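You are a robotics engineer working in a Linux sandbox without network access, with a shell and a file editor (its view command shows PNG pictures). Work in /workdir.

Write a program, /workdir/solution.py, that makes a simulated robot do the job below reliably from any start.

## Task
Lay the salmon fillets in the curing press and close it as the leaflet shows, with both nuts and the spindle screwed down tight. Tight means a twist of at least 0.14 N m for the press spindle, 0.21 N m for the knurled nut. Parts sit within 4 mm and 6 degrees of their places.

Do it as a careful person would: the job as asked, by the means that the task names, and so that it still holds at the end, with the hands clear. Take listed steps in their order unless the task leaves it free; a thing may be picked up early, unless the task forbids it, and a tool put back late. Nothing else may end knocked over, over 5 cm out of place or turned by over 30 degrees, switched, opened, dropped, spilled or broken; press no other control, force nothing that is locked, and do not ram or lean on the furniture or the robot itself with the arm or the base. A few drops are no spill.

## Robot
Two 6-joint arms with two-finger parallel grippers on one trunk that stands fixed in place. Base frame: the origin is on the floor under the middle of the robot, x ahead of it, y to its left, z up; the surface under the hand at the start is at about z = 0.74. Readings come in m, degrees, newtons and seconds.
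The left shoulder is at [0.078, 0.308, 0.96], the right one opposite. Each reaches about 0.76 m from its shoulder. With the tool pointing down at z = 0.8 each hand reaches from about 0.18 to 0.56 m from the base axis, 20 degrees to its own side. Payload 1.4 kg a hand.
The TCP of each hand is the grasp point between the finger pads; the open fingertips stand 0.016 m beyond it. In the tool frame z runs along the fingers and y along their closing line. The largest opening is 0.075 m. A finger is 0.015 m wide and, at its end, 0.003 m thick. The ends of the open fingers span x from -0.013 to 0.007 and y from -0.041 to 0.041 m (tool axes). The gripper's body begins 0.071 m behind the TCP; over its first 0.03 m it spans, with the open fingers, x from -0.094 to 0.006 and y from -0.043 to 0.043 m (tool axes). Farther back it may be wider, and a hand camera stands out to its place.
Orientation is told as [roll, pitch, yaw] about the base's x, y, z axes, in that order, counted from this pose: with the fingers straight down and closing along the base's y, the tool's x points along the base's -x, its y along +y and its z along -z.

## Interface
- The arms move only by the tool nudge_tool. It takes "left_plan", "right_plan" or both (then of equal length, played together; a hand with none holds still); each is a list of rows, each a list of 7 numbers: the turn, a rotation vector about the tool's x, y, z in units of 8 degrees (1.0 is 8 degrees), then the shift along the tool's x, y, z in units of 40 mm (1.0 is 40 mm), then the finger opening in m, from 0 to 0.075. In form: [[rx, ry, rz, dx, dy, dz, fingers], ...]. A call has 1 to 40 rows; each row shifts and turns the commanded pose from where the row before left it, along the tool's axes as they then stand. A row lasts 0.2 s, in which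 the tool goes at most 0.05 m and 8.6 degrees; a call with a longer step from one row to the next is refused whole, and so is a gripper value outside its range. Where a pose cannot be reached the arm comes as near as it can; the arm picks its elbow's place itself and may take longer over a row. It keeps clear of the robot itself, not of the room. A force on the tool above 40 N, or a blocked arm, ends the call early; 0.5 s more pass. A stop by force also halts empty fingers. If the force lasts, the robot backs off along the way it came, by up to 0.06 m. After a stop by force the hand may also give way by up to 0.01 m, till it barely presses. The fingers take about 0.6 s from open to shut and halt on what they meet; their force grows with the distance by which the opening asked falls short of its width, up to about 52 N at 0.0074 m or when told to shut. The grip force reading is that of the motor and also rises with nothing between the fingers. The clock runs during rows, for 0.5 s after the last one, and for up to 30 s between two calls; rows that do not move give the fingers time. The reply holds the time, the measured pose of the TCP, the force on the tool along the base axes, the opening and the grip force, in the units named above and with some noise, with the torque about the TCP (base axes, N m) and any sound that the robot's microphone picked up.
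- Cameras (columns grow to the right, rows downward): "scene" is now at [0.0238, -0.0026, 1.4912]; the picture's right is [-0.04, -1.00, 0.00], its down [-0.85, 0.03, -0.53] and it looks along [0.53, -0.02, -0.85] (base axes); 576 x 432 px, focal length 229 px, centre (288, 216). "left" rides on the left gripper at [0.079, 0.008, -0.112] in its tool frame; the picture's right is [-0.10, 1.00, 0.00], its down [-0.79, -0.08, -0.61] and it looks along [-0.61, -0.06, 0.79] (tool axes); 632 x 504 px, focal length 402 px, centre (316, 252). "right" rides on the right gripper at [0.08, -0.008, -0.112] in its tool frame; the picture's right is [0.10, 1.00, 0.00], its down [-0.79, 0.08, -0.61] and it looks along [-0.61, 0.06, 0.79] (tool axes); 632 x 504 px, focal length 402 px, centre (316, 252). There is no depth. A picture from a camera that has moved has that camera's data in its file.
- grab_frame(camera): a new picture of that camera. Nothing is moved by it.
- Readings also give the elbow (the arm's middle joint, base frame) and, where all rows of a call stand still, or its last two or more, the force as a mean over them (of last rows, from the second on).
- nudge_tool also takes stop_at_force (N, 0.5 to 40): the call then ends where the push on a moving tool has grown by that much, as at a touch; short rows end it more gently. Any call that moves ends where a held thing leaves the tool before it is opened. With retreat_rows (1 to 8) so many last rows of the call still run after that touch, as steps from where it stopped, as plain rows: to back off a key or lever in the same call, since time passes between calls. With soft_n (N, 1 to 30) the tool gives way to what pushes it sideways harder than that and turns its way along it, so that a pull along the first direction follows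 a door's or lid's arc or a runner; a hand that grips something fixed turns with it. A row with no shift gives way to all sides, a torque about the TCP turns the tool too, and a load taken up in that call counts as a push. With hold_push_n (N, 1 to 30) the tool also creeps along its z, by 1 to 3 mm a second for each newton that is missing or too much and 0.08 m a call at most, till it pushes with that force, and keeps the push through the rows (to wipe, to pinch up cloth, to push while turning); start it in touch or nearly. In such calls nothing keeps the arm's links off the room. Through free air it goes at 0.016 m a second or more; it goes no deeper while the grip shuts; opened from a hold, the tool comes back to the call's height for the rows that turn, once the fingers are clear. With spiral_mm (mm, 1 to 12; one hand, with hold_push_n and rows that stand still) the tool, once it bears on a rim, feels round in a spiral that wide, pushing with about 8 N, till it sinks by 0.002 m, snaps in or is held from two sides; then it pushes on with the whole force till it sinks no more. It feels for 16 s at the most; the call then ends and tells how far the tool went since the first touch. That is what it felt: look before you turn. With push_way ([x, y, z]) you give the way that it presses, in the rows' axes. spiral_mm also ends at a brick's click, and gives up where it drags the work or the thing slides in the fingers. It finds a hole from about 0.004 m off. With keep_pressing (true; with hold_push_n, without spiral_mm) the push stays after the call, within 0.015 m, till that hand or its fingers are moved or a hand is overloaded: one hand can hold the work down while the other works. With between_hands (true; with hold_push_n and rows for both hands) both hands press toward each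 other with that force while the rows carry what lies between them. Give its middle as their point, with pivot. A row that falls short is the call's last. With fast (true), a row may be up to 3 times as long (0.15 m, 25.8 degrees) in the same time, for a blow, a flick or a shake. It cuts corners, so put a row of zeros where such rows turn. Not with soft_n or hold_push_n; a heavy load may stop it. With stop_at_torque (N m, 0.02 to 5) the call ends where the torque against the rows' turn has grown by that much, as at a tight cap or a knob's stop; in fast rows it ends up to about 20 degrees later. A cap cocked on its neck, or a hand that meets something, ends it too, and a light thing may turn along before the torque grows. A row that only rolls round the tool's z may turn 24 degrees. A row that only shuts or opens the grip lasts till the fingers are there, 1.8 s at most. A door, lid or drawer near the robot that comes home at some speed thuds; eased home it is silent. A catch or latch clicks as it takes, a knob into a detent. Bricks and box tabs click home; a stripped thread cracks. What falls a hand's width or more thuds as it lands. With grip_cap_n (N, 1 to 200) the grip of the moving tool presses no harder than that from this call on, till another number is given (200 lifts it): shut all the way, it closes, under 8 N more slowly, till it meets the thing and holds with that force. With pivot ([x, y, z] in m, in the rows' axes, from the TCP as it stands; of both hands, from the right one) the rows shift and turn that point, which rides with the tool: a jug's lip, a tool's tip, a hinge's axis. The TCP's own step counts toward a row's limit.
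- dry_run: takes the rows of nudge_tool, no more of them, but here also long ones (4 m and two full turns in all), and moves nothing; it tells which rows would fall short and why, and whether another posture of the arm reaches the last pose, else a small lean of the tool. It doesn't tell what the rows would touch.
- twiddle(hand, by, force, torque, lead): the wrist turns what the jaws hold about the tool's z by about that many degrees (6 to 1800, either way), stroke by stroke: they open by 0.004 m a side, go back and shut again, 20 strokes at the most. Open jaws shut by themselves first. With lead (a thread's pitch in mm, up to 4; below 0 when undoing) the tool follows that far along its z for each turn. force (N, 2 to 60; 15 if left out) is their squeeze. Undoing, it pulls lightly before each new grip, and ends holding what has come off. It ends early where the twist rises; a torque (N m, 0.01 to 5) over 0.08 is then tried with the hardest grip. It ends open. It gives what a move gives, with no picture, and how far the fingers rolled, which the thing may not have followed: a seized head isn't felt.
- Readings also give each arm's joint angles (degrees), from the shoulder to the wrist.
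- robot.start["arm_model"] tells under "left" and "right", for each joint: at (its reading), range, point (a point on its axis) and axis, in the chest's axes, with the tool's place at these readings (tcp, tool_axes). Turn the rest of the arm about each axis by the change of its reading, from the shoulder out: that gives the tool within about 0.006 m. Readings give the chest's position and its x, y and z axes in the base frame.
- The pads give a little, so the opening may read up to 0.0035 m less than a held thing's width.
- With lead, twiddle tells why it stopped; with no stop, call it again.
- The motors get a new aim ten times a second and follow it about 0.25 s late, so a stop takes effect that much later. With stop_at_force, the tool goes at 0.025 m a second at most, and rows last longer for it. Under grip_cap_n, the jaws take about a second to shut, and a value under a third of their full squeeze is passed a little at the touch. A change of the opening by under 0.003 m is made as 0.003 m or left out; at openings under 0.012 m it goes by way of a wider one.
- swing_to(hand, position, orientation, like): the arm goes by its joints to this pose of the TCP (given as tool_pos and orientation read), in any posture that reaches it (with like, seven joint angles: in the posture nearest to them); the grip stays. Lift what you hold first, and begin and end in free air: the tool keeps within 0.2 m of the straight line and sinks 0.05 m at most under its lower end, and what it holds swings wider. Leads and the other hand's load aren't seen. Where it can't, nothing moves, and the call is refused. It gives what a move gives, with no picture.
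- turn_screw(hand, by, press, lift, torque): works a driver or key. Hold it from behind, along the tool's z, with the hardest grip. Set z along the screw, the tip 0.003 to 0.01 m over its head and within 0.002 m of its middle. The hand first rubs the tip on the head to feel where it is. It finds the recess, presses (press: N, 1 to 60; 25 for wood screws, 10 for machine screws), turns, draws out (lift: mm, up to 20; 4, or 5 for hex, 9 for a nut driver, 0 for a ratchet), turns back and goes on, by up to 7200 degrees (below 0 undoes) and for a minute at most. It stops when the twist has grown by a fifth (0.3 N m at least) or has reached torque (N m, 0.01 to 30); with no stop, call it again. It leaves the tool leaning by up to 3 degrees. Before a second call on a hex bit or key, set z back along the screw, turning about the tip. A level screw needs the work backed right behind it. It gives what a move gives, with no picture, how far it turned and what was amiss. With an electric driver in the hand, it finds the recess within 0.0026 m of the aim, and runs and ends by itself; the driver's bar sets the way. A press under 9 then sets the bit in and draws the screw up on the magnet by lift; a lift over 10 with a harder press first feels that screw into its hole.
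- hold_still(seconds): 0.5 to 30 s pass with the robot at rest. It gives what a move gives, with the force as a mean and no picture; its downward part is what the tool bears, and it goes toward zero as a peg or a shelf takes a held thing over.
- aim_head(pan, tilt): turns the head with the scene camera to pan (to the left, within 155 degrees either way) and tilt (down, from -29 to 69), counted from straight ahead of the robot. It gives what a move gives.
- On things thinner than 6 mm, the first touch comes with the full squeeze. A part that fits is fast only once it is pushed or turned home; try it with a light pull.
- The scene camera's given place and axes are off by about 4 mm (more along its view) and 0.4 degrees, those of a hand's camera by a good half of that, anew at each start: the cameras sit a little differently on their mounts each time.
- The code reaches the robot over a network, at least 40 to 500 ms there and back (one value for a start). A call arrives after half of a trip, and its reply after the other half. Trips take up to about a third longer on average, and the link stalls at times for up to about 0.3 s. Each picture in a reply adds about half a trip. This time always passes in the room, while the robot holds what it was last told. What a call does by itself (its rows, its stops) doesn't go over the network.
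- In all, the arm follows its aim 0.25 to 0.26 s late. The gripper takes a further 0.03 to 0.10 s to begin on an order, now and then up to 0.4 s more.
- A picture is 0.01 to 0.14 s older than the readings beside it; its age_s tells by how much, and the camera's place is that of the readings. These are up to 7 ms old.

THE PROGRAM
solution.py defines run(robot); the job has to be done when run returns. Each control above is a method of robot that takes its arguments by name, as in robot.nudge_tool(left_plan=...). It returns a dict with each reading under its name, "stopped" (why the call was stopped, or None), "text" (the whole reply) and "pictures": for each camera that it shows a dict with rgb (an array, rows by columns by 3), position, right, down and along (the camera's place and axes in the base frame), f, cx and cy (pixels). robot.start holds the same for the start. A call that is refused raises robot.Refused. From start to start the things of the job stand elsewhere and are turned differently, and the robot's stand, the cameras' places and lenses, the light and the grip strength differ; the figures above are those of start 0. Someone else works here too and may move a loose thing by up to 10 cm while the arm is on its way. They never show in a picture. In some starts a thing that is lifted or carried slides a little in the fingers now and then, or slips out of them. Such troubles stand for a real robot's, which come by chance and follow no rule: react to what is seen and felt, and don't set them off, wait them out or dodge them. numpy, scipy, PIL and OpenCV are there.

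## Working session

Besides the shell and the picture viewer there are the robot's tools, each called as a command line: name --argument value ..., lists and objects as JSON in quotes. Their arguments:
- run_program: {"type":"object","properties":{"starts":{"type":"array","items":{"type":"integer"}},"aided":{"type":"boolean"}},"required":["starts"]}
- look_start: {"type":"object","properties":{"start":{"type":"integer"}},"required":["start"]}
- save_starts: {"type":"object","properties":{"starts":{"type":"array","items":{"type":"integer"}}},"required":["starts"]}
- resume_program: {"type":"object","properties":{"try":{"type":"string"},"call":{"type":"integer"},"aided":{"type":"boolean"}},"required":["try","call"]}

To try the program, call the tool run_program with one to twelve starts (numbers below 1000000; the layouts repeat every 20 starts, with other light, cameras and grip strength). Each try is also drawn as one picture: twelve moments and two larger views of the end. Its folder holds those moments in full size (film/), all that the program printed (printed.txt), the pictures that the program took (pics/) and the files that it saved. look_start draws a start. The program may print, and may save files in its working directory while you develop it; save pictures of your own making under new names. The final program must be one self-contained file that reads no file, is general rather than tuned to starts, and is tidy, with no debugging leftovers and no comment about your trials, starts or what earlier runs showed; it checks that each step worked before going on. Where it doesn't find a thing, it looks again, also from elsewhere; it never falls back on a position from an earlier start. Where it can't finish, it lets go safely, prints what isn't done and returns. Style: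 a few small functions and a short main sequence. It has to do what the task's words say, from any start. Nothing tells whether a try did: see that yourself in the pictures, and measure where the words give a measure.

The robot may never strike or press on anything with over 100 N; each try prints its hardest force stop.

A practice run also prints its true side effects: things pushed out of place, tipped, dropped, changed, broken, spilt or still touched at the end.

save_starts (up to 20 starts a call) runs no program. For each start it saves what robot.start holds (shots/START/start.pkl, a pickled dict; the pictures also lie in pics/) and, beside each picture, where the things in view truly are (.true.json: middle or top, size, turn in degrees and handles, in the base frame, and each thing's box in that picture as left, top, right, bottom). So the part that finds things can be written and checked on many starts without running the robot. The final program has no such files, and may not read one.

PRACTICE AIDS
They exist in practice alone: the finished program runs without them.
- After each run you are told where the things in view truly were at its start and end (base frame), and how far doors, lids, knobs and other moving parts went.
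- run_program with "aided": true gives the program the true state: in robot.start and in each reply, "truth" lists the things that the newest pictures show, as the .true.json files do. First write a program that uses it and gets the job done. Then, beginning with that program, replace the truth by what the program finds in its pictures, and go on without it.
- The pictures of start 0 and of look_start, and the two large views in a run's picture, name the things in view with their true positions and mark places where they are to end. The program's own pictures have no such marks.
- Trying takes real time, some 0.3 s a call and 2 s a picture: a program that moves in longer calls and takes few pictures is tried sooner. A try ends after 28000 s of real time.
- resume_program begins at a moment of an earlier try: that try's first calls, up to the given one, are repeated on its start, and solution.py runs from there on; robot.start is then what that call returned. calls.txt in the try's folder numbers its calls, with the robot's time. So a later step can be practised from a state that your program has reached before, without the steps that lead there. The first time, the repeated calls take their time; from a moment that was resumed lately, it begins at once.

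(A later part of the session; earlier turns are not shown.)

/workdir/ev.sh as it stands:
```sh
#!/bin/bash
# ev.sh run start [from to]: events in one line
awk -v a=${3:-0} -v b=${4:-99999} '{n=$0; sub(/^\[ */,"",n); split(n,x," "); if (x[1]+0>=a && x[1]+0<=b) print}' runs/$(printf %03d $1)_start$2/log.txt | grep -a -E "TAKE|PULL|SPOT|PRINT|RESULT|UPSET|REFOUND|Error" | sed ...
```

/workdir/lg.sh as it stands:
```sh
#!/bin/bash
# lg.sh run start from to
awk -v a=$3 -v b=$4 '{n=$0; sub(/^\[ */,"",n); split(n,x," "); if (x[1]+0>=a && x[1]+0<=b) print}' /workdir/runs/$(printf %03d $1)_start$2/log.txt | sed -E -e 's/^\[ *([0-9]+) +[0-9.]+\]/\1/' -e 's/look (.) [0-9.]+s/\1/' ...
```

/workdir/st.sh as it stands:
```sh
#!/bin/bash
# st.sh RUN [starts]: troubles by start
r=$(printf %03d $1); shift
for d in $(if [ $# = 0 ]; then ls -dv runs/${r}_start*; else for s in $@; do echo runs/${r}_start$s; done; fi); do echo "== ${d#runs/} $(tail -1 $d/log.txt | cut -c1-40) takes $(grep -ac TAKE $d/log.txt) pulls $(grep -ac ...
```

run_program --starts '[224,229,231,232,234,235,236,237,239,240,243,250]' --aided true

```text
start 224: the program ran to its end; ended at 4533 s after 2455 calls; force stops 0; side effects: none; picture: runs/046_start224/film.png
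truly, at the start (base frame, m): press base middle [0.488, 0.037, 0.822], turned -91.0 degrees; curing dish middle [0.37, 0.308, 0.758], turned -92.0 degrees; drain rack middle [0.5, 0.312, 0.769], turned -90.0 degrees; salmon fillet middle [0.354, -0.168, 0.761], turned -83.0 degrees; lemon slice middle [0.424, -0.321, 0.753], turned 94.0 degrees; cucumber slice middle [0.31, -0.453, 0.745], turned 149.0 degrees; salmon fillet middle [0.367, -0.242, 0.761], turned -77.0 degrees; lemon slice middle [0.31, -0.372, 0.749], turned -46.0 degrees; cucumber slice middle [0.518, -0.433, 0.745], turned 21.0 degrees; juniper sachet middle [0.315, 0.044, 0.749], turned 113.0 degrees; press plate middle [0.522, -0.215, 0.753], turned -90.0 degrees; thrust cap middle [0.709, -0.184, 0.748], turned 73.0 degrees; press beam middle [0.602, 0.04, 0.75], turned -90.0 degrees; collar middle [0.596, 0.408, 0.744], turned 97.0 degrees; collar middle [0.611, 0.234, 0.744], turned -105.0 degrees; press spindle middle [0.719, -0.285, 0.756], turned 68.0 degrees
truly, at the end (base frame, m): press base middle [0.489, 0.04, 0.822], turned -92.0 degrees; curing dish middle [0.488, 0.04, 0.782], turned 88.0 degrees; drain rack middle [0.49, 0.039, 0.797], turned 89.0 degrees; salmon fillet middle [0.486, -0.006, 0.789], turned -91.0 degrees; salmon fillet middle [0.491, 0.086, 0.789], turned -92.0 degrees; press plate middle [0.488, 0.039, 0.825], turned -92.0 degrees; thrust cap middle [0.488, 0.038, 0.838], turned 115.0 degrees; press beam middle [0.489, 0.039, 0.878], turned -92.0 degrees; collar middle [0.492, 0.157, 0.892], turned 86.0 degrees; press spindle middle [0.489, 0.039, 0.885], turned -132.0 degrees; knurled nut middle [0.492, 0.158, 0.905], turned 114.0 degrees; knurled nut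 middle [0.486, -0.078, 0.905], turned 36.0 degrees; fish board middle [0.37, -0.261, 0.744], turned -80.0 degrees; lemon peel tube middle [0.437, 0.72, 0.807], turned -90.0 degrees; pink pepper tube middle [0.497, 0.72, 0.807], turned -90.0 degrees; cardamom tube middle [0.437, 0.775, 0.807], turned -90.0 degrees
The press is packed and screwed down.

start 229: the program ran to its end; ended at 3406 s after 1664 calls; force stops 0; side effects: none; picture: runs/046_start229/film.png
truly, at the start (base frame, m): press base middle [0.459, 0.056, 0.822], turned -92.0 degrees; curing dish middle [0.364, 0.337, 0.758], turned 88.0 degrees; drain rack middle [0.507, 0.328, 0.769], turned -90.0 degrees; salmon fillet middle [0.389, -0.193, 0.761], turned -47.0 degrees; lemon slice middle [0.338, -0.279, 0.753], turned -90.0 degrees; cucumber slice middle [0.443, -0.341, 0.753], turned -167.0 degrees; salmon fillet middle [0.34, -0.412, 0.758], turned -60.0 degrees; lemon slice middle [0.573, -0.435, 0.745], turned 2.0 degrees; cucumber slice middle [0.499, -0.419, 0.745], turned -110.0 degrees; juniper sachet middle [0.319, 0.01, 0.749], turned -2.0 degrees; press plate middle [0.522, -0.215, 0.753], turned -90.0 degrees; thrust cap middle [0.65, -0.431, 0.748], turned 81.0 degrees; press beam middle [0.755, -0.086, 0.75], turned -98.0 degrees; press spindle middle [0.686, -0.28, 0.756], turned 49.0 degrees; knurled nut middle [0.324, 0.123, 0.748], turned 62.0 degrees; knurled nut middle [0.335, -0.062, 0.748], turned 11.0 degrees
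truly, at the end (base frame, m): press base middle [0.458, 0.056, 0.822], turned -92.0 degrees; curing dish middle [0.459, 0.055, 0.782], turned -92.0 degrees; drain rack middle [0.459, 0.057, 0.797], turned 88.0 degrees; salmon fillet middle [0.456, 0.012, 0.789], turned -92.0 degrees; salmon fillet middle [0.459, 0.103, 0.789], turned -92.0 degrees; press plate middle [0.456, 0.055, 0.825], turned -92.0 degrees; thrust cap middle [0.456, 0.056, 0.838], turned 138.0 degrees; press beam middle [0.459, 0.055, 0.878], turned -92.0 degrees; collar middle [0.462, 0.174, 0.892], turned -163.0 degrees; press spindle middle [0.459, 0.055, 0.885], turned 86.0 degrees; knurled nut middle [0.462, 0.174, 0.905], turned 150.0 degrees; knurled nut middle [0.454, -0.062, 0.905], turned 37.0 degrees; fish board middle [0.385, -0.256, 0.744], turned -89.0 degrees; lemon peel tube middle [0.437, 0.72, 0.807], turned -90.0 degrees; pink pepper tube middle [0.497, 0.72, 0.807], turned -90.0 degrees
The press is packed and screwed down.

start 231: the program ran to its end; ended at 2186 s after 980 calls; force stops 0; side effects: cure nut1 on the floor; picture: runs/046_start231/film.png
truly, at the start (base frame, m): press base middle [0.464, -0.065, 0.822], turned -88.0 degrees; curing dish middle [0.372, 0.235, 0.758], turned -83.0 degrees; drain rack middle [0.512, 0.184, 0.769], turned -89.0 degrees; salmon fillet middle [0.719, -0.344, 0.753], turned 94.0 degrees; lemon slice middle [0.423, -0.306, 0.753], turned 154.0 degrees; cucumber slice middle [0.652, -0.251, 0.745], turned -23.0 degrees; salmon fillet middle [0.329, -0.318, 0.761], turned -108.0 degrees; lemon slice middle [0.387, -0.536, 0.745], turned 115.0 degrees; cucumber slice middle [0.303, -0.466, 0.751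], turned 6.0 degrees; juniper sachet middle [0.319, 0.008, 0.749], turned -42.0 degrees; press plate middle [0.522, -0.315, 0.753], turned -90.0 degrees; thrust cap middle [0.675, -0.492, 0.748], turned -102.0 degrees; press beam middle [0.593, -0.056, 0.75], turned -94.0 degrees; collar middle [0.614, 0.245, 0.744], turned -83.0 degrees; collar middle [0.55, 0.313, 0.744], turned -156.0 degrees; press spindle middle [0.518, -0.523, 0.756], turned 110.0 degrees
truly, at the end (base frame, m): press base middle [0.464, -0.065, 0.822], turned -88.0 degrees; curing dish middle [0.462, -0.063, 0.782], turned -88.0 degrees; drain rack middle [0.463, -0.063, 0.797], turned -88.0 degrees; salmon fillet middle [0.462, -0.018, 0.789], turned 93.0 degrees; salmon fillet middle [0.465, -0.111, 0.789], turned -88.0 degrees; press plate middle [0.466, -0.064, 0.825], turned -88.0 degrees; thrust cap middle [0.466, -0.064, 0.838], turned -53.0 degrees; press beam middle [0.465, -0.065, 0.878], turned -88.0 degrees; collar middle [0.468, -0.183, 0.892], turned -157.0 degrees; collar middle [0.459, 0.053, 0.892], turned -169.0 degrees; press spindle middle [0.518, -0.523, 0.756], turned 110.0 degrees; knurled nut middle [0.468, -0.182, 0.911], turned -105.0 degrees; fish board middle [0.372, -0.36, 0.744], turned -90.0 degrees; lemon peel tube middle [0.437, 0.62, 0.807], turned -90.0 degrees; cardamom tube middle [0.437, 0.675, 0.807], turned -90.0 degrees; pink pepper tube middle [0.497, 0.62, 0.807], turned -90.0 degrees
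Stopped, as the knurled nut is not in its place. Not done: knurled nut, knurled nut, press spindle

start 232: the program ran to its end; ended at 2674 s after 1335 calls; force stops 0; side effects: none; picture: runs/046_start232/film.png
truly, at the start (base frame, m): press base middle [0.529, 0.063, 0.822], turned -91.0 degrees; curing dish middle [0.418, 0.323, 0.758], turned -101.0 degrees; drain rack middle [0.578, 0.36, 0.769], turned -90.0 degrees; salmon fillet middle [0.345, -0.155, 0.76], turned 11.0 degrees; lemon slice middle [0.463, -0.188, 0.753], turned 168.0 degrees; cucumber slice middle [0.77, -0.151, 0.745], turned 20.0 degrees; salmon fillet middle [0.401, -0.268, 0.761], turned 77.0 degrees; lemon slice middle [0.397, -0.384, 0.753], turned -47.0 degrees; cucumber slice middle [0.719, -0.228, 0.745], turned 108.0 degrees; juniper sachet middle [0.351, 0.039, 0.749], turned -1.0 degrees; press plate middle [0.561, -0.198, 0.753], turned -92.0 degrees; thrust cap middle [0.547, -0.321, 0.748], turned -64.0 degrees; press beam middle [0.657, 0.032, 0.75], turned -89.0 degrees; collar middle [0.635, 0.238, 0.744], turned -106.0 degrees; collar middle [0.664, 0.327, 0.744], turned -87.0 degrees; press spindle middle [0.543, -0.418, 0.756], turned 36.0 degrees
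truly, at the end (base frame, m): press base middle [0.529, 0.063, 0.822], turned -91.0 degrees; curing dish middle [0.529, 0.064, 0.782], turned 88.0 degrees; drain rack middle [0.529, 0.063, 0.797], turned 88.0 degrees; salmon fillet middle [0.527, 0.016, 0.789], turned 87.0 degrees; salmon fillet middle [0.531, 0.108, 0.789], turned 88.0 degrees; press plate middle [0.53, 0.062, 0.825], turned -92.0 degrees; thrust cap middle [0.53, 0.062, 0.838], turned 9.0 degrees; press beam middle [0.529, 0.062, 0.878], turned -91.0 degrees; collar middle [0.531, 0.181, 0.892], turned -69.0 degrees; press spindle middle [0.529, 0.062, 0.885], turned 118.0 degrees; knurled nut middle [0.531, 0.181, 0.905], turned -46.0 degrees; knurled nut middle [0.526, -0.055, 0.905], turned -90.0 degrees; fish board middle [0.42, -0.282, 0.744], turned -87.0 degrees; lemon peel tube middle [0.487, 0.72, 0.807], turned -90.0 degrees
The press is packed and screwed down.

start 234: the program ran to its end; ended at 2393 s after 1267 calls; force stops 0; side effects: none; picture: runs/046_start234/film.png
truly, at the start (base frame, m): press base middle [0.457, -0.01, 0.822], turned -90.0 degrees; curing dish middle [0.346, 0.247, 0.758], turned -89.0 degrees; drain rack middle [0.493, 0.267, 0.769], turned -80.0 degrees; salmon fillet middle [0.354, -0.217, 0.761], turned -89.0 degrees; lemon slice middle [0.336, -0.491, 0.745], turned 22.0 degrees; cucumber slice middle [0.392, -0.354, 0.753], turned -86.0 degrees; salmon fillet middle [0.359, -0.291, 0.761], turned -83.0 degrees; lemon slice middle [0.298, -0.372, 0.752], turned -108.0 degrees; cucumber slice middle [0.396, -0.41, 0.753], turned -46.0 degrees; juniper sachet middle [0.324, 0.0, 0.749], turned 83.0 degrees; press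 plate middle [0.504, -0.258, 0.753], turned -94.0 degrees; thrust cap middle [0.49, -0.447, 0.748], turned 156.0 degrees; press beam middle [0.699, -0.189, 0.75], turned -89.0 degrees; collar middle [0.536, 0.428, 0.744], turned -161.0 degrees; collar middle [0.583, 0.093, 0.744], turned -20.0 degrees; press spindle middle [0.685, -0.432, 0.756], turned 146.0 degrees
truly, at the end (base frame, m): press base middle [0.457, -0.01, 0.822], turned -90.0 degrees; curing dish middle [0.457, -0.01, 0.782], turned -90.0 degrees; drain rack middle [0.458, -0.009, 0.797], turned -90.0 degrees; salmon fillet middle [0.458, -0.055, 0.789], turned -90.0 degrees; salmon fillet middle [0.458, 0.035, 0.789], turned 92.0 degrees; press plate middle [0.458, -0.012, 0.825], turned -90.0 degrees; thrust cap middle [0.458, -0.013, 0.838], turned -142.0 degrees; press beam middle [0.458, -0.01, 0.878], turned -90.0 degrees; collar middle [0.457, 0.108, 0.892], turned 140.0 degrees; press spindle middle [0.458, -0.01, 0.885], turned 46.0 degrees; knurled nut middle [0.457, 0.108, 0.905], turned -109.0 degrees; knurled nut middle [0.458, -0.128, 0.905], turned 14.0 degrees; fish board middle [0.36, -0.311, 0.744], turned -86.0 degrees; lemon peel tube middle [0.437, 0.67, 0.807], turned -90.0 degrees; cardamom tube middle [0.437, 0.725, 0.807], turned -90.0 degrees; pink pepper tube middle [0.497, 0.67, 0.807], turned -90.0 degrees
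The press is packed and screwed down.

start 235: the program ran to its end; ended at 2625 s after 1280 calls; force stops 0; side effects: none; picture: runs/046_start235/film.png
truly, at the start (base frame, m): press base middle [0.469, -0.001, 0.822], turned -91.0 degrees; curing dish middle [0.379, 0.283, 0.758], turned -88.0 degrees; drain rack middle [0.571, 0.398, 0.769], turned 91.0 degrees; salmon fillet middle [0.384, -0.41, 0.761], turned 83.0 degrees; lemon slice middle [0.435, -0.486, 0.745], turned -73.0 degrees; cucumber slice middle [0.509, -0.432, 0.745], turned 112.0 degrees; salmon fillet middle [0.364, -0.281, 0.761], turned -90.0 degrees; lemon slice middle [0.365, -0.488, 0.745], turned 152.0 degrees; cucumber slice middle [0.48, -0.326, 0.745], turned -49.0 degrees; juniper sachet middle [0.321, 0.091, 0.749], turned 153.0 degrees; press plate middle [0.633, -0.244, 0.753], turned -4.0 degrees; thrust cap middle [0.72, -0.381, 0.748], turned -135.0 degrees; press beam middle [0.593, -0.011, 0.75], turned -92.0 degrees; collar middle [0.534, 0.209, 0.744], turned 180.0 degrees; collar middle [0.516, 0.276, 0.744], turned -69.0 degrees; press spindle middle [0.482, -0.211, 0.756], turned 117.0 degrees
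truly, at the end (base frame, m): press base middle [0.47, 0.0, 0.822], turned -91.0 degrees; curing dish middle [0.47, 0.0, 0.782], turned -91.0 degrees; drain rack middle [0.47, 0.001, 0.797], turned -91.0 degrees; salmon fillet middle [0.471, 0.046, 0.789], turned 89.0 degrees; salmon fillet middle [0.468, -0.045, 0.789], turned -91.0 degrees; press plate middle [0.47, -0.001, 0.825], turned 89.0 degrees; thrust cap middle [0.47, 0.0, 0.838], turned -74.0 degrees; press beam middle [0.47, -0.001, 0.878], turned -91.0 degrees; collar middle [0.471, 0.117, 0.892], turned -67.0 degrees; press spindle middle [0.47, -0.001, 0.885], turned 134.0 degrees; knurled nut middle [0.468, -0.118, 0.905], turned 37.0 degrees; knurled nut middle [0.471, 0.118, 0.905], turned -51.0 degrees; fish board middle [0.363, -0.301, 0.744], turned -93.0 degrees; lemon peel tube middle [0.437, 0.67, 0.807], turned -90.0 degrees; cardamom tube middle [0.437, 0.725, 0.807], turned -90.0 degrees; pink pepper tube middle [0.497, 0.67, 0.807], turned -90.0 degrees
The press is packed and screwed down.

start 236: the program ran to its end; ended at 2444 s after 1179 calls; force stops 0; side effects: none; picture: runs/046_start236/film.png
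truly, at the start (base frame, m): press base middle [0.472, 0.063, 0.822], turned -93.0 degrees; curing dish middle [0.378, 0.365, 0.758], turned -82.0 degrees; drain rack middle [0.517, 0.315, 0.769], turned -90.0 degrees; salmon fillet middle [0.293, -0.144, 0.758], turned -8.0 degrees; lemon slice middle [0.493, -0.35, 0.745], turned -120.0 degrees; cucumber slice middle [0.294, -0.36, 0.749], turned -32.0 degrees; salmon fillet middle [0.375, -0.269, 0.761], turned -10.0 degrees; lemon slice middle [0.442, -0.445, 0.745], turned 176.0 degrees; cucumber slice middle [0.735, -0.316, 0.745], turned -6.0 degrees; juniper sachet middle [0.329, 0.08, 0.749], turned 41.0 degrees; press plate middle [0.508, -0.198, 0.753], turned -95.0 degrees; thrust cap middle [0.701, -0.165, 0.748], turned 154.0 degrees; press beam middle [0.6, 0.04, 0.75], turned -91.0 degrees; collar middle [0.541, 0.451, 0.744], turned -120.0 degrees; press spindle middle [0.714, -0.013, 0.756], turned 137.0 degrees; knurled nut middle [0.321, 0.169, 0.748], turned 84.0 degrees
truly, at the end (base frame, m): press base middle [0.471, 0.063, 0.822], turned -93.0 degrees; curing dish middle [0.47, 0.063, 0.782], turned 87.0 degrees; drain rack middle [0.471, 0.062, 0.797], turned 88.0 degrees; salmon fillet middle [0.469, 0.018, 0.789], turned 88.0 degrees; salmon fillet middle [0.474, 0.107, 0.789], turned 85.0 degrees; press plate middle [0.472, 0.065, 0.825], turned -93.0 degrees; thrust cap middle [0.471, 0.064, 0.838], turned -154.0 degrees; press beam middle [0.471, 0.063, 0.878], turned -93.0 degrees; collar middle [0.477, 0.181, 0.892], turned -118.0 degrees; press spindle middle [0.471, 0.063, 0.885], turned 147.0 degrees; knurled nut middle [0.477, 0.181, 0.905], turned 124.0 degrees; knurled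 nut middle [0.465, -0.055, 0.905], turned 37.0 degrees; fish board middle [0.372, -0.26, 0.744], turned -90.0 degrees; lemon peel tube middle [0.437, 0.72, 0.807], turned -90.0 degrees; cardamom tube middle [0.437, 0.775, 0.807], turned -90.0 degrees; pink pepper tube middle [0.497, 0.72, 0.807], turned -90.0 degrees
The press is packed and screwed down.

start 237: the program ran to its end; ended at 2357 s after 1268 calls; force stops 2, the hardest at 40 N; side effects: none; picture: runs/046_start237/film.png
truly, at the start (base frame, m): press base middle [0.491, -0.016, 0.822], turned -91.0 degrees; curing dish middle [0.419, 0.326, 0.758], turned 78.0 degrees; drain rack middle [0.567, 0.265, 0.769], turned -90.0 degrees; salmon fillet middle [0.418, -0.228, 0.761], turned -92.0 degrees; lemon slice middle [0.499, -0.498, 0.745], turned 158.0 degrees; cucumber slice middle [0.352, -0.378, 0.751], turned 152.0 degrees; salmon fillet middle [0.42, -0.303, 0.761], turned -86.0 degrees; lemon slice middle [0.355, -0.461, 0.75], turned 158.0 degrees; cucumber slice middle [0.452, -0.423, 0.753], turned -49.0 degrees; juniper sachet middle [0.371, 0.162, 0.749], turned -97.0 degrees; press plate middle [0.567, -0.259, 0.753], turned -85.0 degrees; thrust cap middle [0.769, -0.248, 0.748], turned 98.0 degrees; press beam middle [0.658, 0.019, 0.75], turned -90.0 degrees; collar middle [0.468, 0.177, 0.744], turned 129.0 degrees; collar middle [0.657, 0.249, 0.744], turned -21.0 degrees; press spindle middle [0.773, -0.395, 0.756], turned -10.0 degrees
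truly, at the end (base frame, m): press base middle [0.491, -0.016, 0.822], turned -91.0 degrees; curing dish middle [0.49, -0.017, 0.782], turned -91.0 degrees; drain rack middle [0.489, -0.015, 0.797], turned -91.0 degrees; salmon fillet middle [0.49, -0.061, 0.789], turned -91.0 degrees; salmon fillet middle [0.491, 0.03, 0.789], turned -91.0 degrees; press plate middle [0.49, -0.016, 0.825], turned -91.0 degrees; thrust cap middle [0.489, -0.017, 0.838], turned 127.0 degrees; press beam middle [0.49, -0.016, 0.878], turned -91.0 degrees; collar middle [0.492, 0.102, 0.892], turned -21.0 degrees; press spindle middle [0.825, -0.371, 0.756], turned -143.0 degrees; knurled nut middle [0.493, 0.102, 0.905], turned -119.0 degrees; knurled nut middle [0.488, -0.134, 0.905], turned 89.0 degrees; fish board middle [0.42, -0.323, 0.744], turned -89.0 degrees; lemon peel tube middle [0.487, 0.67, 0.807], turned -90.0 degrees; cardamom tube middle [0.487, 0.725, 0.807], turned -90.0 degrees; pink pepper tube middle [0.547, 0.67, 0.807], turned -90.0 degrees
Stopped, as the press spindle is not in its place. Not done: press spindle

start 239: the program ran to its end; ended at 2444 s after 1220 calls; force stops 0; side effects: none; picture: runs/046_start239/film.png
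truly, at the start (base frame, m): press base middle [0.49, -0.014, 0.822], turned -89.0 degrees; curing dish middle [0.357, 0.286, 0.758], turned -88.0 degrees; drain rack middle [0.516, 0.307, 0.769], turned -91.0 degrees; salmon fillet middle [0.372, -0.215, 0.761], turned -93.0 degrees; lemon slice middle [0.3, -0.356, 0.75], turned -165.0 degrees; cucumber slice middle [0.313, -0.494, 0.745], turned -13.0 degrees; salmon fillet middle [0.407, -0.394, 0.761], turned -40.0 degrees; lemon slice middle [0.506, -0.455, 0.745], turned -46.0 degrees; cucumber slice middle [0.756, -0.367, 0.745], turned 90.0 degrees; juniper sachet middle [0.351, -0.083, 0.749], turned -2.0 degrees; press plate middle [0.522, -0.265, 0.753], turned -90.0 degrees; thrust cap middle [0.437, -0.496, 0.748], turned -69.0 degrees; press beam middle [0.602, -0.01, 0.75], turned -90.0 degrees; collar middle [0.612, 0.38, 0.744], turned 136.0 degrees; collar middle [0.317, 0.027, 0.744], turned -32.0 degrees; press spindle middle [0.611, -0.484, 0.756], turned -81.0 degrees
truly, at the end (base frame, m): press base middle [0.49, -0.014, 0.822], turned -89.0 degrees; curing dish middle [0.489, -0.014, 0.782], turned -89.0 degrees; drain rack middle [0.49, -0.013, 0.797], turned -90.0 degrees; salmon fillet middle [0.492, -0.06, 0.789], turned -89.0 degrees; salmon fillet middle [0.489, 0.031, 0.789], turned -89.0 degrees; press plate middle [0.491, -0.015, 0.825], turned -89.0 degrees; thrust cap middle [0.491, -0.016, 0.838], turned 5.0 degrees; press beam middle [0.49, -0.014, 0.878], turned -89.0 degrees; collar middle [0.488, 0.104, 0.892], turned 112.0 degrees; collar middle [0.492, -0.131, 0.892], turned -62.0 degrees; press spindle middle [0.49, -0.014, 0.885], turned 60.0 degrees; knurled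 nut middle [0.488, 0.104, 0.905], turned -62.0 degrees; knurled nut middle [0.492, -0.132, 0.905], turned 0.0 degrees; fish board middle [0.372, -0.31, 0.744], turned -90.0 degrees; lemon peel tube middle [0.437, 0.67, 0.807], turned -90.0 degrees; cardamom tube middle [0.437, 0.725, 0.807], turned -90.0 degrees
The press is packed and screwed down.

start 240: the program ran to its end; ended at 2344 s after 1211 calls; force stops 0; side effects: none; picture: runs/046_start240/film.png
truly, at the start (base frame, m): press base middle [0.483, 0.052, 0.822], turned -92.0 degrees; curing dish middle [0.41, 0.313, 0.758], turned -88.0 degrees; drain rack middle [0.551, 0.307, 0.769], turned -94.0 degrees; salmon fillet middle [0.419, -0.144, 0.761], turned -96.0 degrees; lemon slice middle [0.6, -0.437, 0.745], turned -83.0 degrees; cucumber slice middle [0.79, -0.255, 0.745], turned 90.0 degrees; salmon fillet middle [0.426, -0.273, 0.761], turned -150.0 degrees; lemon slice middle [0.347, -0.438, 0.745], turned 117.0 degrees; cucumber slice middle [0.475, -0.418, 0.745], turned 26.0 degrees; juniper sachet middle [0.367, 0.023, 0.749], turned -174.0 degrees; press plate middle [0.589, -0.182, 0.753], turned -172.0 degrees; thrust cap middle [0.546, -0.3, 0.748], turned -104.0 degrees; press beam middle [0.637, 0.065, 0.75], turned -92.0 degrees; collar middle [0.554, 0.467, 0.744], turned 6.0 degrees; collar middle [0.649, 0.298, 0.744], turned -110.0 degrees; press spindle middle [0.728, -0.151, 0.756], turned -171.0 degrees
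truly, at the end (base frame, m): press base middle [0.483, 0.051, 0.822], turned -92.0 degrees; curing dish middle [0.482, 0.051, 0.782], turned -92.0 degrees; drain rack middle [0.483, 0.051, 0.797], turned 88.0 degrees; salmon fillet middle [0.481, 0.005, 0.789], turned -92.0 degrees; salmon fillet middle [0.484, 0.097, 0.789], turned -92.0 degrees; press plate middle [0.484, 0.05, 0.825], turned -92.0 degrees; thrust cap middle [0.484, 0.05, 0.838], turned -43.0 degrees; press beam middle [0.482, 0.052, 0.878], turned -92.0 degrees; collar middle [0.487, 0.169, 0.892], turned -8.0 degrees; press spindle middle [0.482, 0.052, 0.885], turned 121.0 degrees; knurled nut middle [0.487, 0.169, 0.905], turned -179.0 degrees; knurled nut middle [0.478, -0.066, 0.905], turned 38.0 degrees; fish board middle [0.411, -0.239, 0.744], turned -91.0 degrees; lemon peel tube middle [0.487, 0.72, 0.807], turned -90.0 degrees
The press is packed and screwed down.

start 243: the program ran to its end; ended at 3075 s after 1539 calls; force stops 0; side effects: none; picture: runs/046_start243/film.png
truly, at the start (base frame, m): press base middle [0.517, 0.053, 0.822], turned -79.0 degrees; curing dish middle [0.435, 0.352, 0.758], turned -92.0 degrees; drain rack middle [0.568, 0.343, 0.769], turned -90.0 degrees; salmon fillet middle [0.743, -0.125, 0.753], turned 132.0 degrees; lemon slice middle [0.458, -0.331, 0.753], turned 6.0 degrees; cucumber slice middle [0.469, -0.446, 0.745], turned -91.0 degrees; salmon fillet middle [0.403, -0.2, 0.761], turned 73.0 degrees; lemon slice middle [0.384, -0.429, 0.745], turned 82.0 degrees; cucumber slice middle [0.553, -0.355, 0.745], turned -49.0 degrees; juniper sachet middle [0.353, 0.006, 0.749], turned -57.0 degrees; press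 plate middle [0.579, -0.201, 0.753], turned -87.0 degrees; thrust cap middle [0.766, -0.368, 0.748], turned 156.0 degrees; press beam middle [0.652, 0.04, 0.75], turned -90.0 degrees; collar middle [0.664, 0.408, 0.744], turned -109.0 degrees; collar middle [0.666, 0.223, 0.744], turned -115.0 degrees; press spindle middle [0.615, -0.434, 0.756], turned 0.0 degrees
truly, at the end (base frame, m): press base middle [0.513, 0.05, 0.822], turned -81.0 degrees; curing dish middle [0.513, 0.05, 0.782], turned 99.0 degrees; drain rack middle [0.514, 0.05, 0.797], turned 99.0 degrees; salmon fillet middle [0.508, 0.095, 0.789], turned 100.0 degrees; salmon fillet middle [0.521, 0.005, 0.789], turned 99.0 degrees; press plate middle [0.514, 0.049, 0.825], turned -81.0 degrees; thrust cap middle [0.514, 0.049, 0.838], turned 152.0 degrees; press beam middle [0.514, 0.049, 0.878], turned -81.0 degrees; collar middle [0.496, 0.166, 0.892], turned -128.0 degrees; press spindle middle [0.514, 0.049, 0.885], turned -68.0 degrees; knurled nut middle [0.495, 0.166, 0.905], turned -11.0 degrees; knurled nut middle [0.532, -0.067, 0.905], turned 118.0 degrees; fish board middle [0.434, -0.261, 0.744], turned -93.0 degrees; lemon peel tube middle [0.487, 0.72, 0.807], turned -90.0 degrees
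The press is packed and screwed down.

start 250: the program ran to its end; ended at 2821 s after 1266 calls; force stops 0; side effects: none; picture: runs/046_start250/film.png
truly, at the start (base frame, m): press base middle [0.477, 0.058, 0.822], turned -86.0 degrees; curing dish middle [0.369, 0.365, 0.758], turned -86.0 degrees; drain rack middle [0.517, 0.315, 0.769], turned -90.0 degrees; salmon fillet middle [0.765, -0.238, 0.753], turned -157.0 degrees; lemon slice middle [0.328, -0.166, 0.753], turned 157.0 degrees; cucumber slice middle [0.311, -0.371, 0.753], turned -68.0 degrees; salmon fillet middle [0.362, -0.256, 0.761], turned -64.0 degrees; lemon slice middle [0.348, -0.442, 0.745], turned 91.0 degrees; cucumber slice middle [0.588, -0.438, 0.745], turned -116.0 degrees; juniper sachet middle [0.324, 0.115, 0.749], turned 109.0 degrees; press plate middle [0.509, -0.202, 0.753], turned -94.0 degrees; thrust cap middle [0.474, -0.334, 0.748], turned -60.0 degrees; press beam middle [0.602, 0.04, 0.75], turned -90.0 degrees; collar middle [0.514, 0.444, 0.744], turned -9.0 degrees; collar middle [0.606, 0.267, 0.744], turned 56.0 degrees; press spindle middle [0.462, -0.405, 0.756], turned -76.0 degrees
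truly, at the end (base frame, m): press base middle [0.477, 0.058, 0.822], turned -86.0 degrees; curing dish middle [0.476, 0.057, 0.782], turned 94.0 degrees; drain rack middle [0.477, 0.059, 0.797], turned 94.0 degrees; salmon fillet middle [0.473, 0.105, 0.789], turned -85.0 degrees; salmon fillet middle [0.48, 0.013, 0.789], turned -86.0 degrees; press plate middle [0.476, 0.057, 0.825], turned -86.0 degrees; thrust cap middle [0.475, 0.056, 0.838], turned 7.0 degrees; press beam middle [0.477, 0.059, 0.878], turned -85.0 degrees; collar middle [0.467, 0.176, 0.892], turned 0.0 degrees; press spindle middle [0.477, 0.059, 0.885], turned 79.0 degrees; knurled nut middle [0.468, 0.176, 0.905], turned -136.0 degrees; knurled nut middle [0.486, -0.059, 0.905], turned -87.0 degrees; fish board middle [0.372, -0.26, 0.744], turned -90.0 degrees; lemon peel tube middle [0.437, 0.72, 0.807], turned -90.0 degrees; cardamom tube middle [0.437, 0.775, 0.807], turned -90.0 degrees; pink pepper tube middle [0.497, 0.72, 0.807], turned -90.0 degrees
The press is packed and screwed down.
```

```bash
cd /workdir; python3 audit.py 046 | cut -c1-120; ./st.sh 46 | sed -E 's/stopped in row [0-9]+ \([a-z ]*\): //g; s/; the com[a-z]*//g' | cut -c1-420
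```

```text
224 dis 1.0 rac 1.4 sac 1.0 fil 1.4 fil 0.4 cuc 1.9 cuc 2.2 lem 1.6 lem 1.8 pla 1.4 cap 2.2 bea 1.0
229 dis 1.4 rac 1.4 sac 1.0 fil 2.0 fil 1.2 cuc 1.8 cuc 0.4 lem 0.9 lem 0.4 pla 2.2 cap 2.0 bea 1.4
231 dis 2.8 rac 2.2 sac 1.0 fil 0.6 fil 1.1 cuc 1.8 cuc 0.7 lem 1.2 lem 1.8 pla 2.2 cap 2.2 bea 1.0
232 dis 1.0 rac 0.0 sac 1.0 fil 1.6 fil 1.6 cuc 0.5 cuc 1.3 lem 0.6 lem 1.3 pla 1.4 cap 1.4 bea 1.0
234 dis 0.0 rac 1.4 sac 1.0 fil 1.4 fil 1.4 cuc 2.2 cuc 1.4 lem 2.2 lem 1.0 pla 2.2 cap 3.2 bea 1.0
235 dis 0.0 rac 1.0 sac 0.0 fil 1.6 fil 0.2 cuc 0.5 cuc 1.0 lem 1.9 lem 0.4 pla 1.0 cap 0.0 bea 1.0
236 dis 1.0 rac 1.0 sac 0.0 fil 1.0 fil 2.0 cuc 0.8 cuc 0.7 lem 0.6 lem 1.0 pla 2.2 cap 1.0 bea 0.0
237 dis 1.4 rac 2.2 sac 1.4 fil 1.0 fil 0.8 cuc 0.5 cuc 0.6 lem 1.3 lem 3.1 pla 1.0 cap 2.2 bea 1.0
239 dis 1.0 rac 1.0 sac 0.0 fil 1.2 fil 1.0 cuc 0.9 cuc 1.0 lem 0.6 lem 0.9 pla 1.4 cap 2.2 bea 0.0
240 dis 1.0 rac 0.0 sac 1.0 fil 0.4 fil 0.6 cuc 0.4 cuc 0.6 lem 1.4 lem 0.9 pla 1.4 cap 1.4 bea 1.4
243 dis 0.0 rac 1.0 sac 1.4 fil 0.9 fil 2.2 cuc 4.0 cuc 2.6 lem 0.2 lem 2.9 pla 1.4 cap 1.4 bea 1.4
250 dis 1.4 rac 1.0 sac 1.4 fil 0.9 fil 1.4 cuc 0.9 cuc 1.7 lem 0.9 lem 1.3 pla 1.4 cap 2.8 bea 1.0
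== 046_start224 [2455 4532.7] END cpu 827 takes 36 pulls 1
 94: drain rack has shifted in the hand; 249: juniper sachet has shifted in the hand x3; 752: collar has shifted in the hand x2; 880: collar does not go on; 1477: press spindle does not go on x9; 1859: press spindle has moved;
== 046_start229 [1664 3405.9] END cpu 541 takes 23 pulls 1
 1014: press spindle has moved x3; 1185: press spindle does not go on x4;
== 046_start231 [980 2185.8] END cpu 606 takes 21 pulls 1
 626: collar has moved; 658: left arm cannot reach that far; 760: right arm was stopped: the held thing left the tool; 847: left arm was stopped: the held thing left the tool; 853: knurled nut is not where it was x8; 861: knurled nut has moved x26;
== 046_start232 [1335 2673.5] END cpu 485 takes 20 pulls 2
 249: right arm was stopped: the held thing left the tool; 640: press beam has moved;
== 046_start234 [1267 2392.9] END cpu 417 takes 23 pulls 1
 45: left arm was stopped: the held thing left the tool; 421: right arm was stopped: the held thing left the tool; 476: right arm was stopped: the held thing left the tool; 1085: press spindle has moved;
== 046_start235 [1280 2624.8] END cpu 409 takes 21 pulls 0
 87: left arm was stopped: the held thing left the tool; 229: right arm was stopped: the held thing left the tool;
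== 046_start236 [1179 2443.9] END cpu 391 takes 19 pulls 1
== 046_start237 [1268 2357.4] END cpu 519 takes 21 pulls 2
 134: drain rack does not go down; 338: right arm was stopped: the held thing left the tool; 751: collar does not go on; 771: left arm was stopped: the force on the tool passed its limit; 1193: press spindle has moved x2; 1201: press spindle is out of reach x34;
== 046_start239 [1220 2443.9] END cpu 389 takes 19 pulls 2
 251: cucumber slice has moved; 528: left arm was stopped: the held thing left the tool;
== 046_start240 [1211 2344.1] END cpu 372 takes 18 pulls 2
 543: press beam has moved;
== 046_start243 [1539 3074.6] END cpu 671 takes 28 pulls 4
 210: right arm was stopped: the held thing left the tool; 221: salmon fillet has moved x2; [230: 522.1] PRINT salmon fillet: there is no room at the salmon fillet; 685: thrust cap has moved; [693: 1447.5] PRINT thrust cap: there is no room at the thrust cap; [705: 1466.9] PRINT thrust cap: there is no room at the thrust cap; 771: press beam has moved; 1293: press spindle is not where it was; 1310: press spindle is n
== 046_start250 [1266 2821.2] END cpu 399 takes 19 pulls 2
 175: right arm was stopped: the held thing left the tool; 542: press beam has moved; 1076: right arm was stopped: the held thing left the tool; the co;
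```

```bash
cd /workdir && ./ev.sh 46 224 1350 2400 | cut -c1-900; ./ev.sh 46 229 1000 1700 | cut -c1-600; ./lg.sh 46 224 1395 1430 | cut -c1-135 | head -26; echo; ./lg.sh 46 229 1100 1135 | cut -c1-135 | head -22
```

```text
1351 spi r w47 l73 t10; 1393 spi l w47 l1 t30; 1477 ! does not go on; > 68 2s; 1493 spi l w47 l73 t-0; 1566 ! does not go on; > 74 1s; 1580 spi l w47 l74 t-0; 1661 ! does not go on; > 74 1s; 1675 spi l w47 l75 t0; 1754 ! does not go on; > 74 1s; 1770 spi l w47 l74 t0; 1845 ! does not go on; > 74 1s; 1859 ! has moved; 1861 spi l w47 l75 t-0; 1937 ! does not go on; > 74 1s; 1951 spi l w47 l75 t10; 2029 ! does not go on; > 74 2s; 2043 spi l w47 l75 t10; 2117 ! does not go on; > 74 2s; 2131 spi l w47 l74 t-15; 2208 ! does not go on; > 74 1s; 2224 spi l w47 l74 t-0
1014 ! has moved; 1016 spi rR w12 l74 t45; > 74 2s; 1040 spi r w47 l75 t10; 1088 ! has moved; 1090 spi l w47 l0 t20; 1185 ! does not go on; > 62 2s; 1199 ! has moved; 1201 spi l w47 l74 t-0; 1282 ! does not go on; > 74 1s; 1296 spi l w47 l74 t-0; 1372 ! does not go on; > 74 1s; 1386 spi l w47 l72 t0; 1465 ! does not go on; > 74 1s; 1479 spi l w47 l74 t10; 1663 PRINT The packed and screwed down.
1396 l w68.9 spindl 1.00 err[-10 -3 0] tilt 1/0 off [-4 10.3 -0 ] turn 29.7 lean 0.6
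1397 trim [1.2 4.4 -3.6]5.1 -> [2 0.1 0.7]2.3 1 calls
1399 l w68.9 spindl 0.83 err[-9 -3 -0] tilt 1/0 off [-4.4 9 -0.3] turn 29.3 lean 0.5 | low: cap0.4
1401 trim [-2.8 -0 -1 ]3.3 -> [1 -0.2 1.5]1.8 2 calls
1405 l w46.5 spindl 0.87 err[-7 -3 -0] tilt 1/0 inhand [29.1 0.5 69.8] off [-3.5 11.6 51.6] turn 27.5 lean 1.1 | low: rack0.1 board0.3
1407 l w46.5 spindl 0.92 err[-7 -3 0] tilt 0/1 inhand [29 0.4 69.9] off [-4.7 4.4 37 ] turn 29.3 lean 0.4 | low: rack0.2
1407 view r spindl dist 0.40 az -117 el 34 1s
1409 l w46.5 spindl 0.92 err[-7 -3 0] tilt 0/1 inhand [29.1 0.5 69.9] off [-4.6 4.4 37 ] turn 29.3 lean 0.5 | low: rack0.3
1410 r w74.9 spindl 0.90 err[-8 -3 1] tilt 1/1 inhand [29.9 0.5 69 ] off [-4.1 5.8 37.9] turn -29.9 lean 0.9 | low: collar0.5 cap0.3
1411 trim [5.9 3.9 -1.9]7.2 -> [1.6 -1.7 0.4]2.7 1 calls
1412 l w46.5 spindl 0.87 err[-8 -3 1] tilt 1/2 inhand [29.3 0.4 69.3] off [1.4 0.6 35.8] turn -29.2 lean 0.7 | low: rack0.5
1413 r w74.9 spindl 0.86 err[-9 -3 1] tilt 0/2 inhand [29.3 0.5 69.4] off [1.4 1.5 35.8] turn -29.5 lean 0.4 | low: cap0.5 collar0.5 fi
1415 l w46.5 spindl 0.87 err[-8 -4 1] tilt 0/1 inhand [29.3 0.5 69.4] off [0 -1.7 29 ] turn -29.8 lean 0.1 | low: base0.4 rack0.5
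1416 r w74.9 spindl 0.93 err[-9 -4 1] tilt 0/1 inhand [29.3 0.5 69.4] off [0.2 -1 29 ] turn -29.4 lean 0.1 | low: leafle0.5 collar0.5 c
1420 trim [-1 -0.1 -3 ]1.9 -> [-1.2 1 -2.3]2.2 4 calls
1421 creep [-1.2 1 -13.3] went [0.4 -0.1 -9.1] F [-5.8 3.3 -3.9] -> [1.1 -2 10.7]
1422 l w46.5 spindl 0.87 err[-8 -4 1] tilt 1/2 inhand [29.2 0.4 69.6] off [-1 -3 21.5] turn -29.6 lean 0.6 | low: rack0.4
1423 r w74.9 spindl 0.89 err[-8 -4 1] tilt 1/2 inhand [29.8 0.4 69.2] off [-0.4 -2.1 21.9] turn -29.8 lean 0.9 | low: collar0.4 cap0.3 
1425 l w46.5 spindl 0.86 err[-8 -4 1] tilt 0/2 inhand [29.3 0.4 69.4] off [-0 0.7 22.2] turn -30.0 lean 0.1 | low: base0.5 rack0.4
1426 r w74.9 spindl 0.87 err[-8 -3 2] tilt 0/2 inhand [29.7 0.5 69 ] off [0.5 1.2 22.5] turn 30.0 lean 0.2 | low: collar0.5 cap0.4 fill
1427 trim [1.2 -0.5 3.5]2.2 -> [-0.2 -0.2 -1 ]0.6 1 calls
1428 creep [-0.2 -0.2 -12 ] went [0.9 -1.5 -7.4] F [0 0.4 -3.1] -> [-5.9 4.8 3.8]
1429 l w46.5 spindl 0.87 err[-7 -4 1] tilt 0/2 inhand [29.3 0.5 69.2] off [-2.2 -1.9 21.9] turn 29.9 lean 0.2 | low: base0.5 rack0.4
1430 r w74.9 spindl 0.83 err[-8 -4 1] tilt 0/2 inhand [29.9 0.5 68.9] off [-1.8 -1.1 22.2] turn -29.9 lean 0.2 | low: collar0.4 cap0.4 

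1102 l w46.3 spindl 0.90 err[-9 -5 1] tilt 1/1 inhand [21.7 0 74.9] off [-5.4 9.7 49.6] turn 27.3 lean 1.0 | low: collar0.1 base0.4
1105 l w46.3 spindl 0.97 err[-10 -6 1] tilt 0/1 inhand [21.6 0 75.2] off [-0.4 -1.5 36.6] turn 29.8 lean 0.3 | low: collar0.1 base0.3
1105 view r spindl dist 0.40 az -128 el 34 1s
1107 l w46.3 spindl 0.97 err[-9 -6 1] tilt 0/1 inhand [21.6 -0 75.4] off [-0.3 -1.8 36.3] turn 29.8 lean 0.4 | low: collar0.1 base0.2
1108 r w75.0 spindl 0.91 err[-7 -3 1] tilt 0/1 inhand [21.3 -0 75.2] off [1.9 -4.2 36.4] turn -29.2 lean 0.3 | low: dish0.5 cap0.5 coll
1110 trim [-4.3 -1.8 -0.4]4.9 -> [-1.6 0.7 -3 ]2.5 2 calls
1111 l w46.3 spindl 0.93 err[-9 -6 1] tilt 1/0 inhand [21.7 0 74.7] off [-2.1 -1 40.4] turn 30.0 lean 0.5 | low: collar0.2 base0.2
1112 r w75.0 spindl 0.84 err[-9 -6 1] tilt 1/0 inhand [21.7 0.1 74.4] off [-1.9 -1.1 40.8] turn -29.8 lean 0.7 | low: plate0.5 collar0.
1113 trim [-1.1 1.9 -4.8]3.4 -> [-2 0.4 -1.7]2.3 1 calls
1115 l w46.3 spindl 0.89 err[-9 -2 0] tilt 1/1 inhand [22 0 74.2] off [2 2.3 25 ] turn 29.9 lean 0.9 | low: base0.5 rack0.3
1116 r w75.0 spindl 0.92 err[-8 -3 -1] tilt 1/1 inhand [21.7 0 74.5] off [1.4 1.3 24.3] turn 30.0 lean 1.1 | low: plate0.5
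1118 trim [1.3 -1.4 1.7]2.2 -> [-1.4 0.3 -0.2]1.5 2 calls
1119 creep [-1.4 0.3 -11.2] went [-0.5 -0.5 -8.2] F [-5.8 4 -3.2] -> [3.2 -3.1 8.9]
1120 l w46.3 spindl 0.93 err[-9 -5 -0] tilt 0/1 inhand [21.9 -0 74.8] off [-2.2 -0.7 20.8] turn 29.8 lean 0.4 | low: base0.3
1121 r w75.0 spindl 0.92 err[-10 -6 0] tilt 0/1 inhand [21.4 -0.1 75.4] off [-2.5 0 20.9] turn -29.1 lean 0.1 | low: plate0.5
1123 l w46.3 spindl 0.97 err[-9 -6 1] tilt 1/1 inhand [21.7 -0 75.3] off [-0.3 -1 28.2] turn 29.2 lean 0.6 | low: base0.3 cap0.4
1124 r w75.0 spindl 0.84 err[-10 -5 1] tilt 1/1 inhand [21.3 -0 75.6] off [0.3 -0.4 28.2] turn -30.0 lean 0.7 | low: plate0.5
1125 creep [-0.4 -0.3 -13.2] went [-0.6 0.9 -8.9] F [-4.1 1.4 -3.5] -> [-6.9 3.3 6.5]
1126 l w46.3 spindl 0.96 err[-9 -6 0] tilt 1/2 inhand [21.8 -0.1 75.4] off [0 -0.9 21.2] turn 29.4 lean 1.4 | low: base0.2 cap0.4
1127 r w75.0 spindl 0.86 err[-9 -6 0] tilt 1/2 inhand [21.9 -0.1 75.4] off [0.2 -0.8 21.2] turn 29.4 lean 1.3 | low: plate0.5
1129 l w46.3 spindl 0.93 err[-10 -2 2] tilt 0/1 inhand [21.9 -0.2 75.4] off [2.6 -1.7 24.6] turn -29.8 lean 0.1
1130 r w75.0 spindl 0.90 err[-9 -3 -0] tilt 1/1 inhand [21.4 -0.3 75.8] off [1.5 -3.2 22.3] turn -29.8 lean 0.8 | low: leafle0.4
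```

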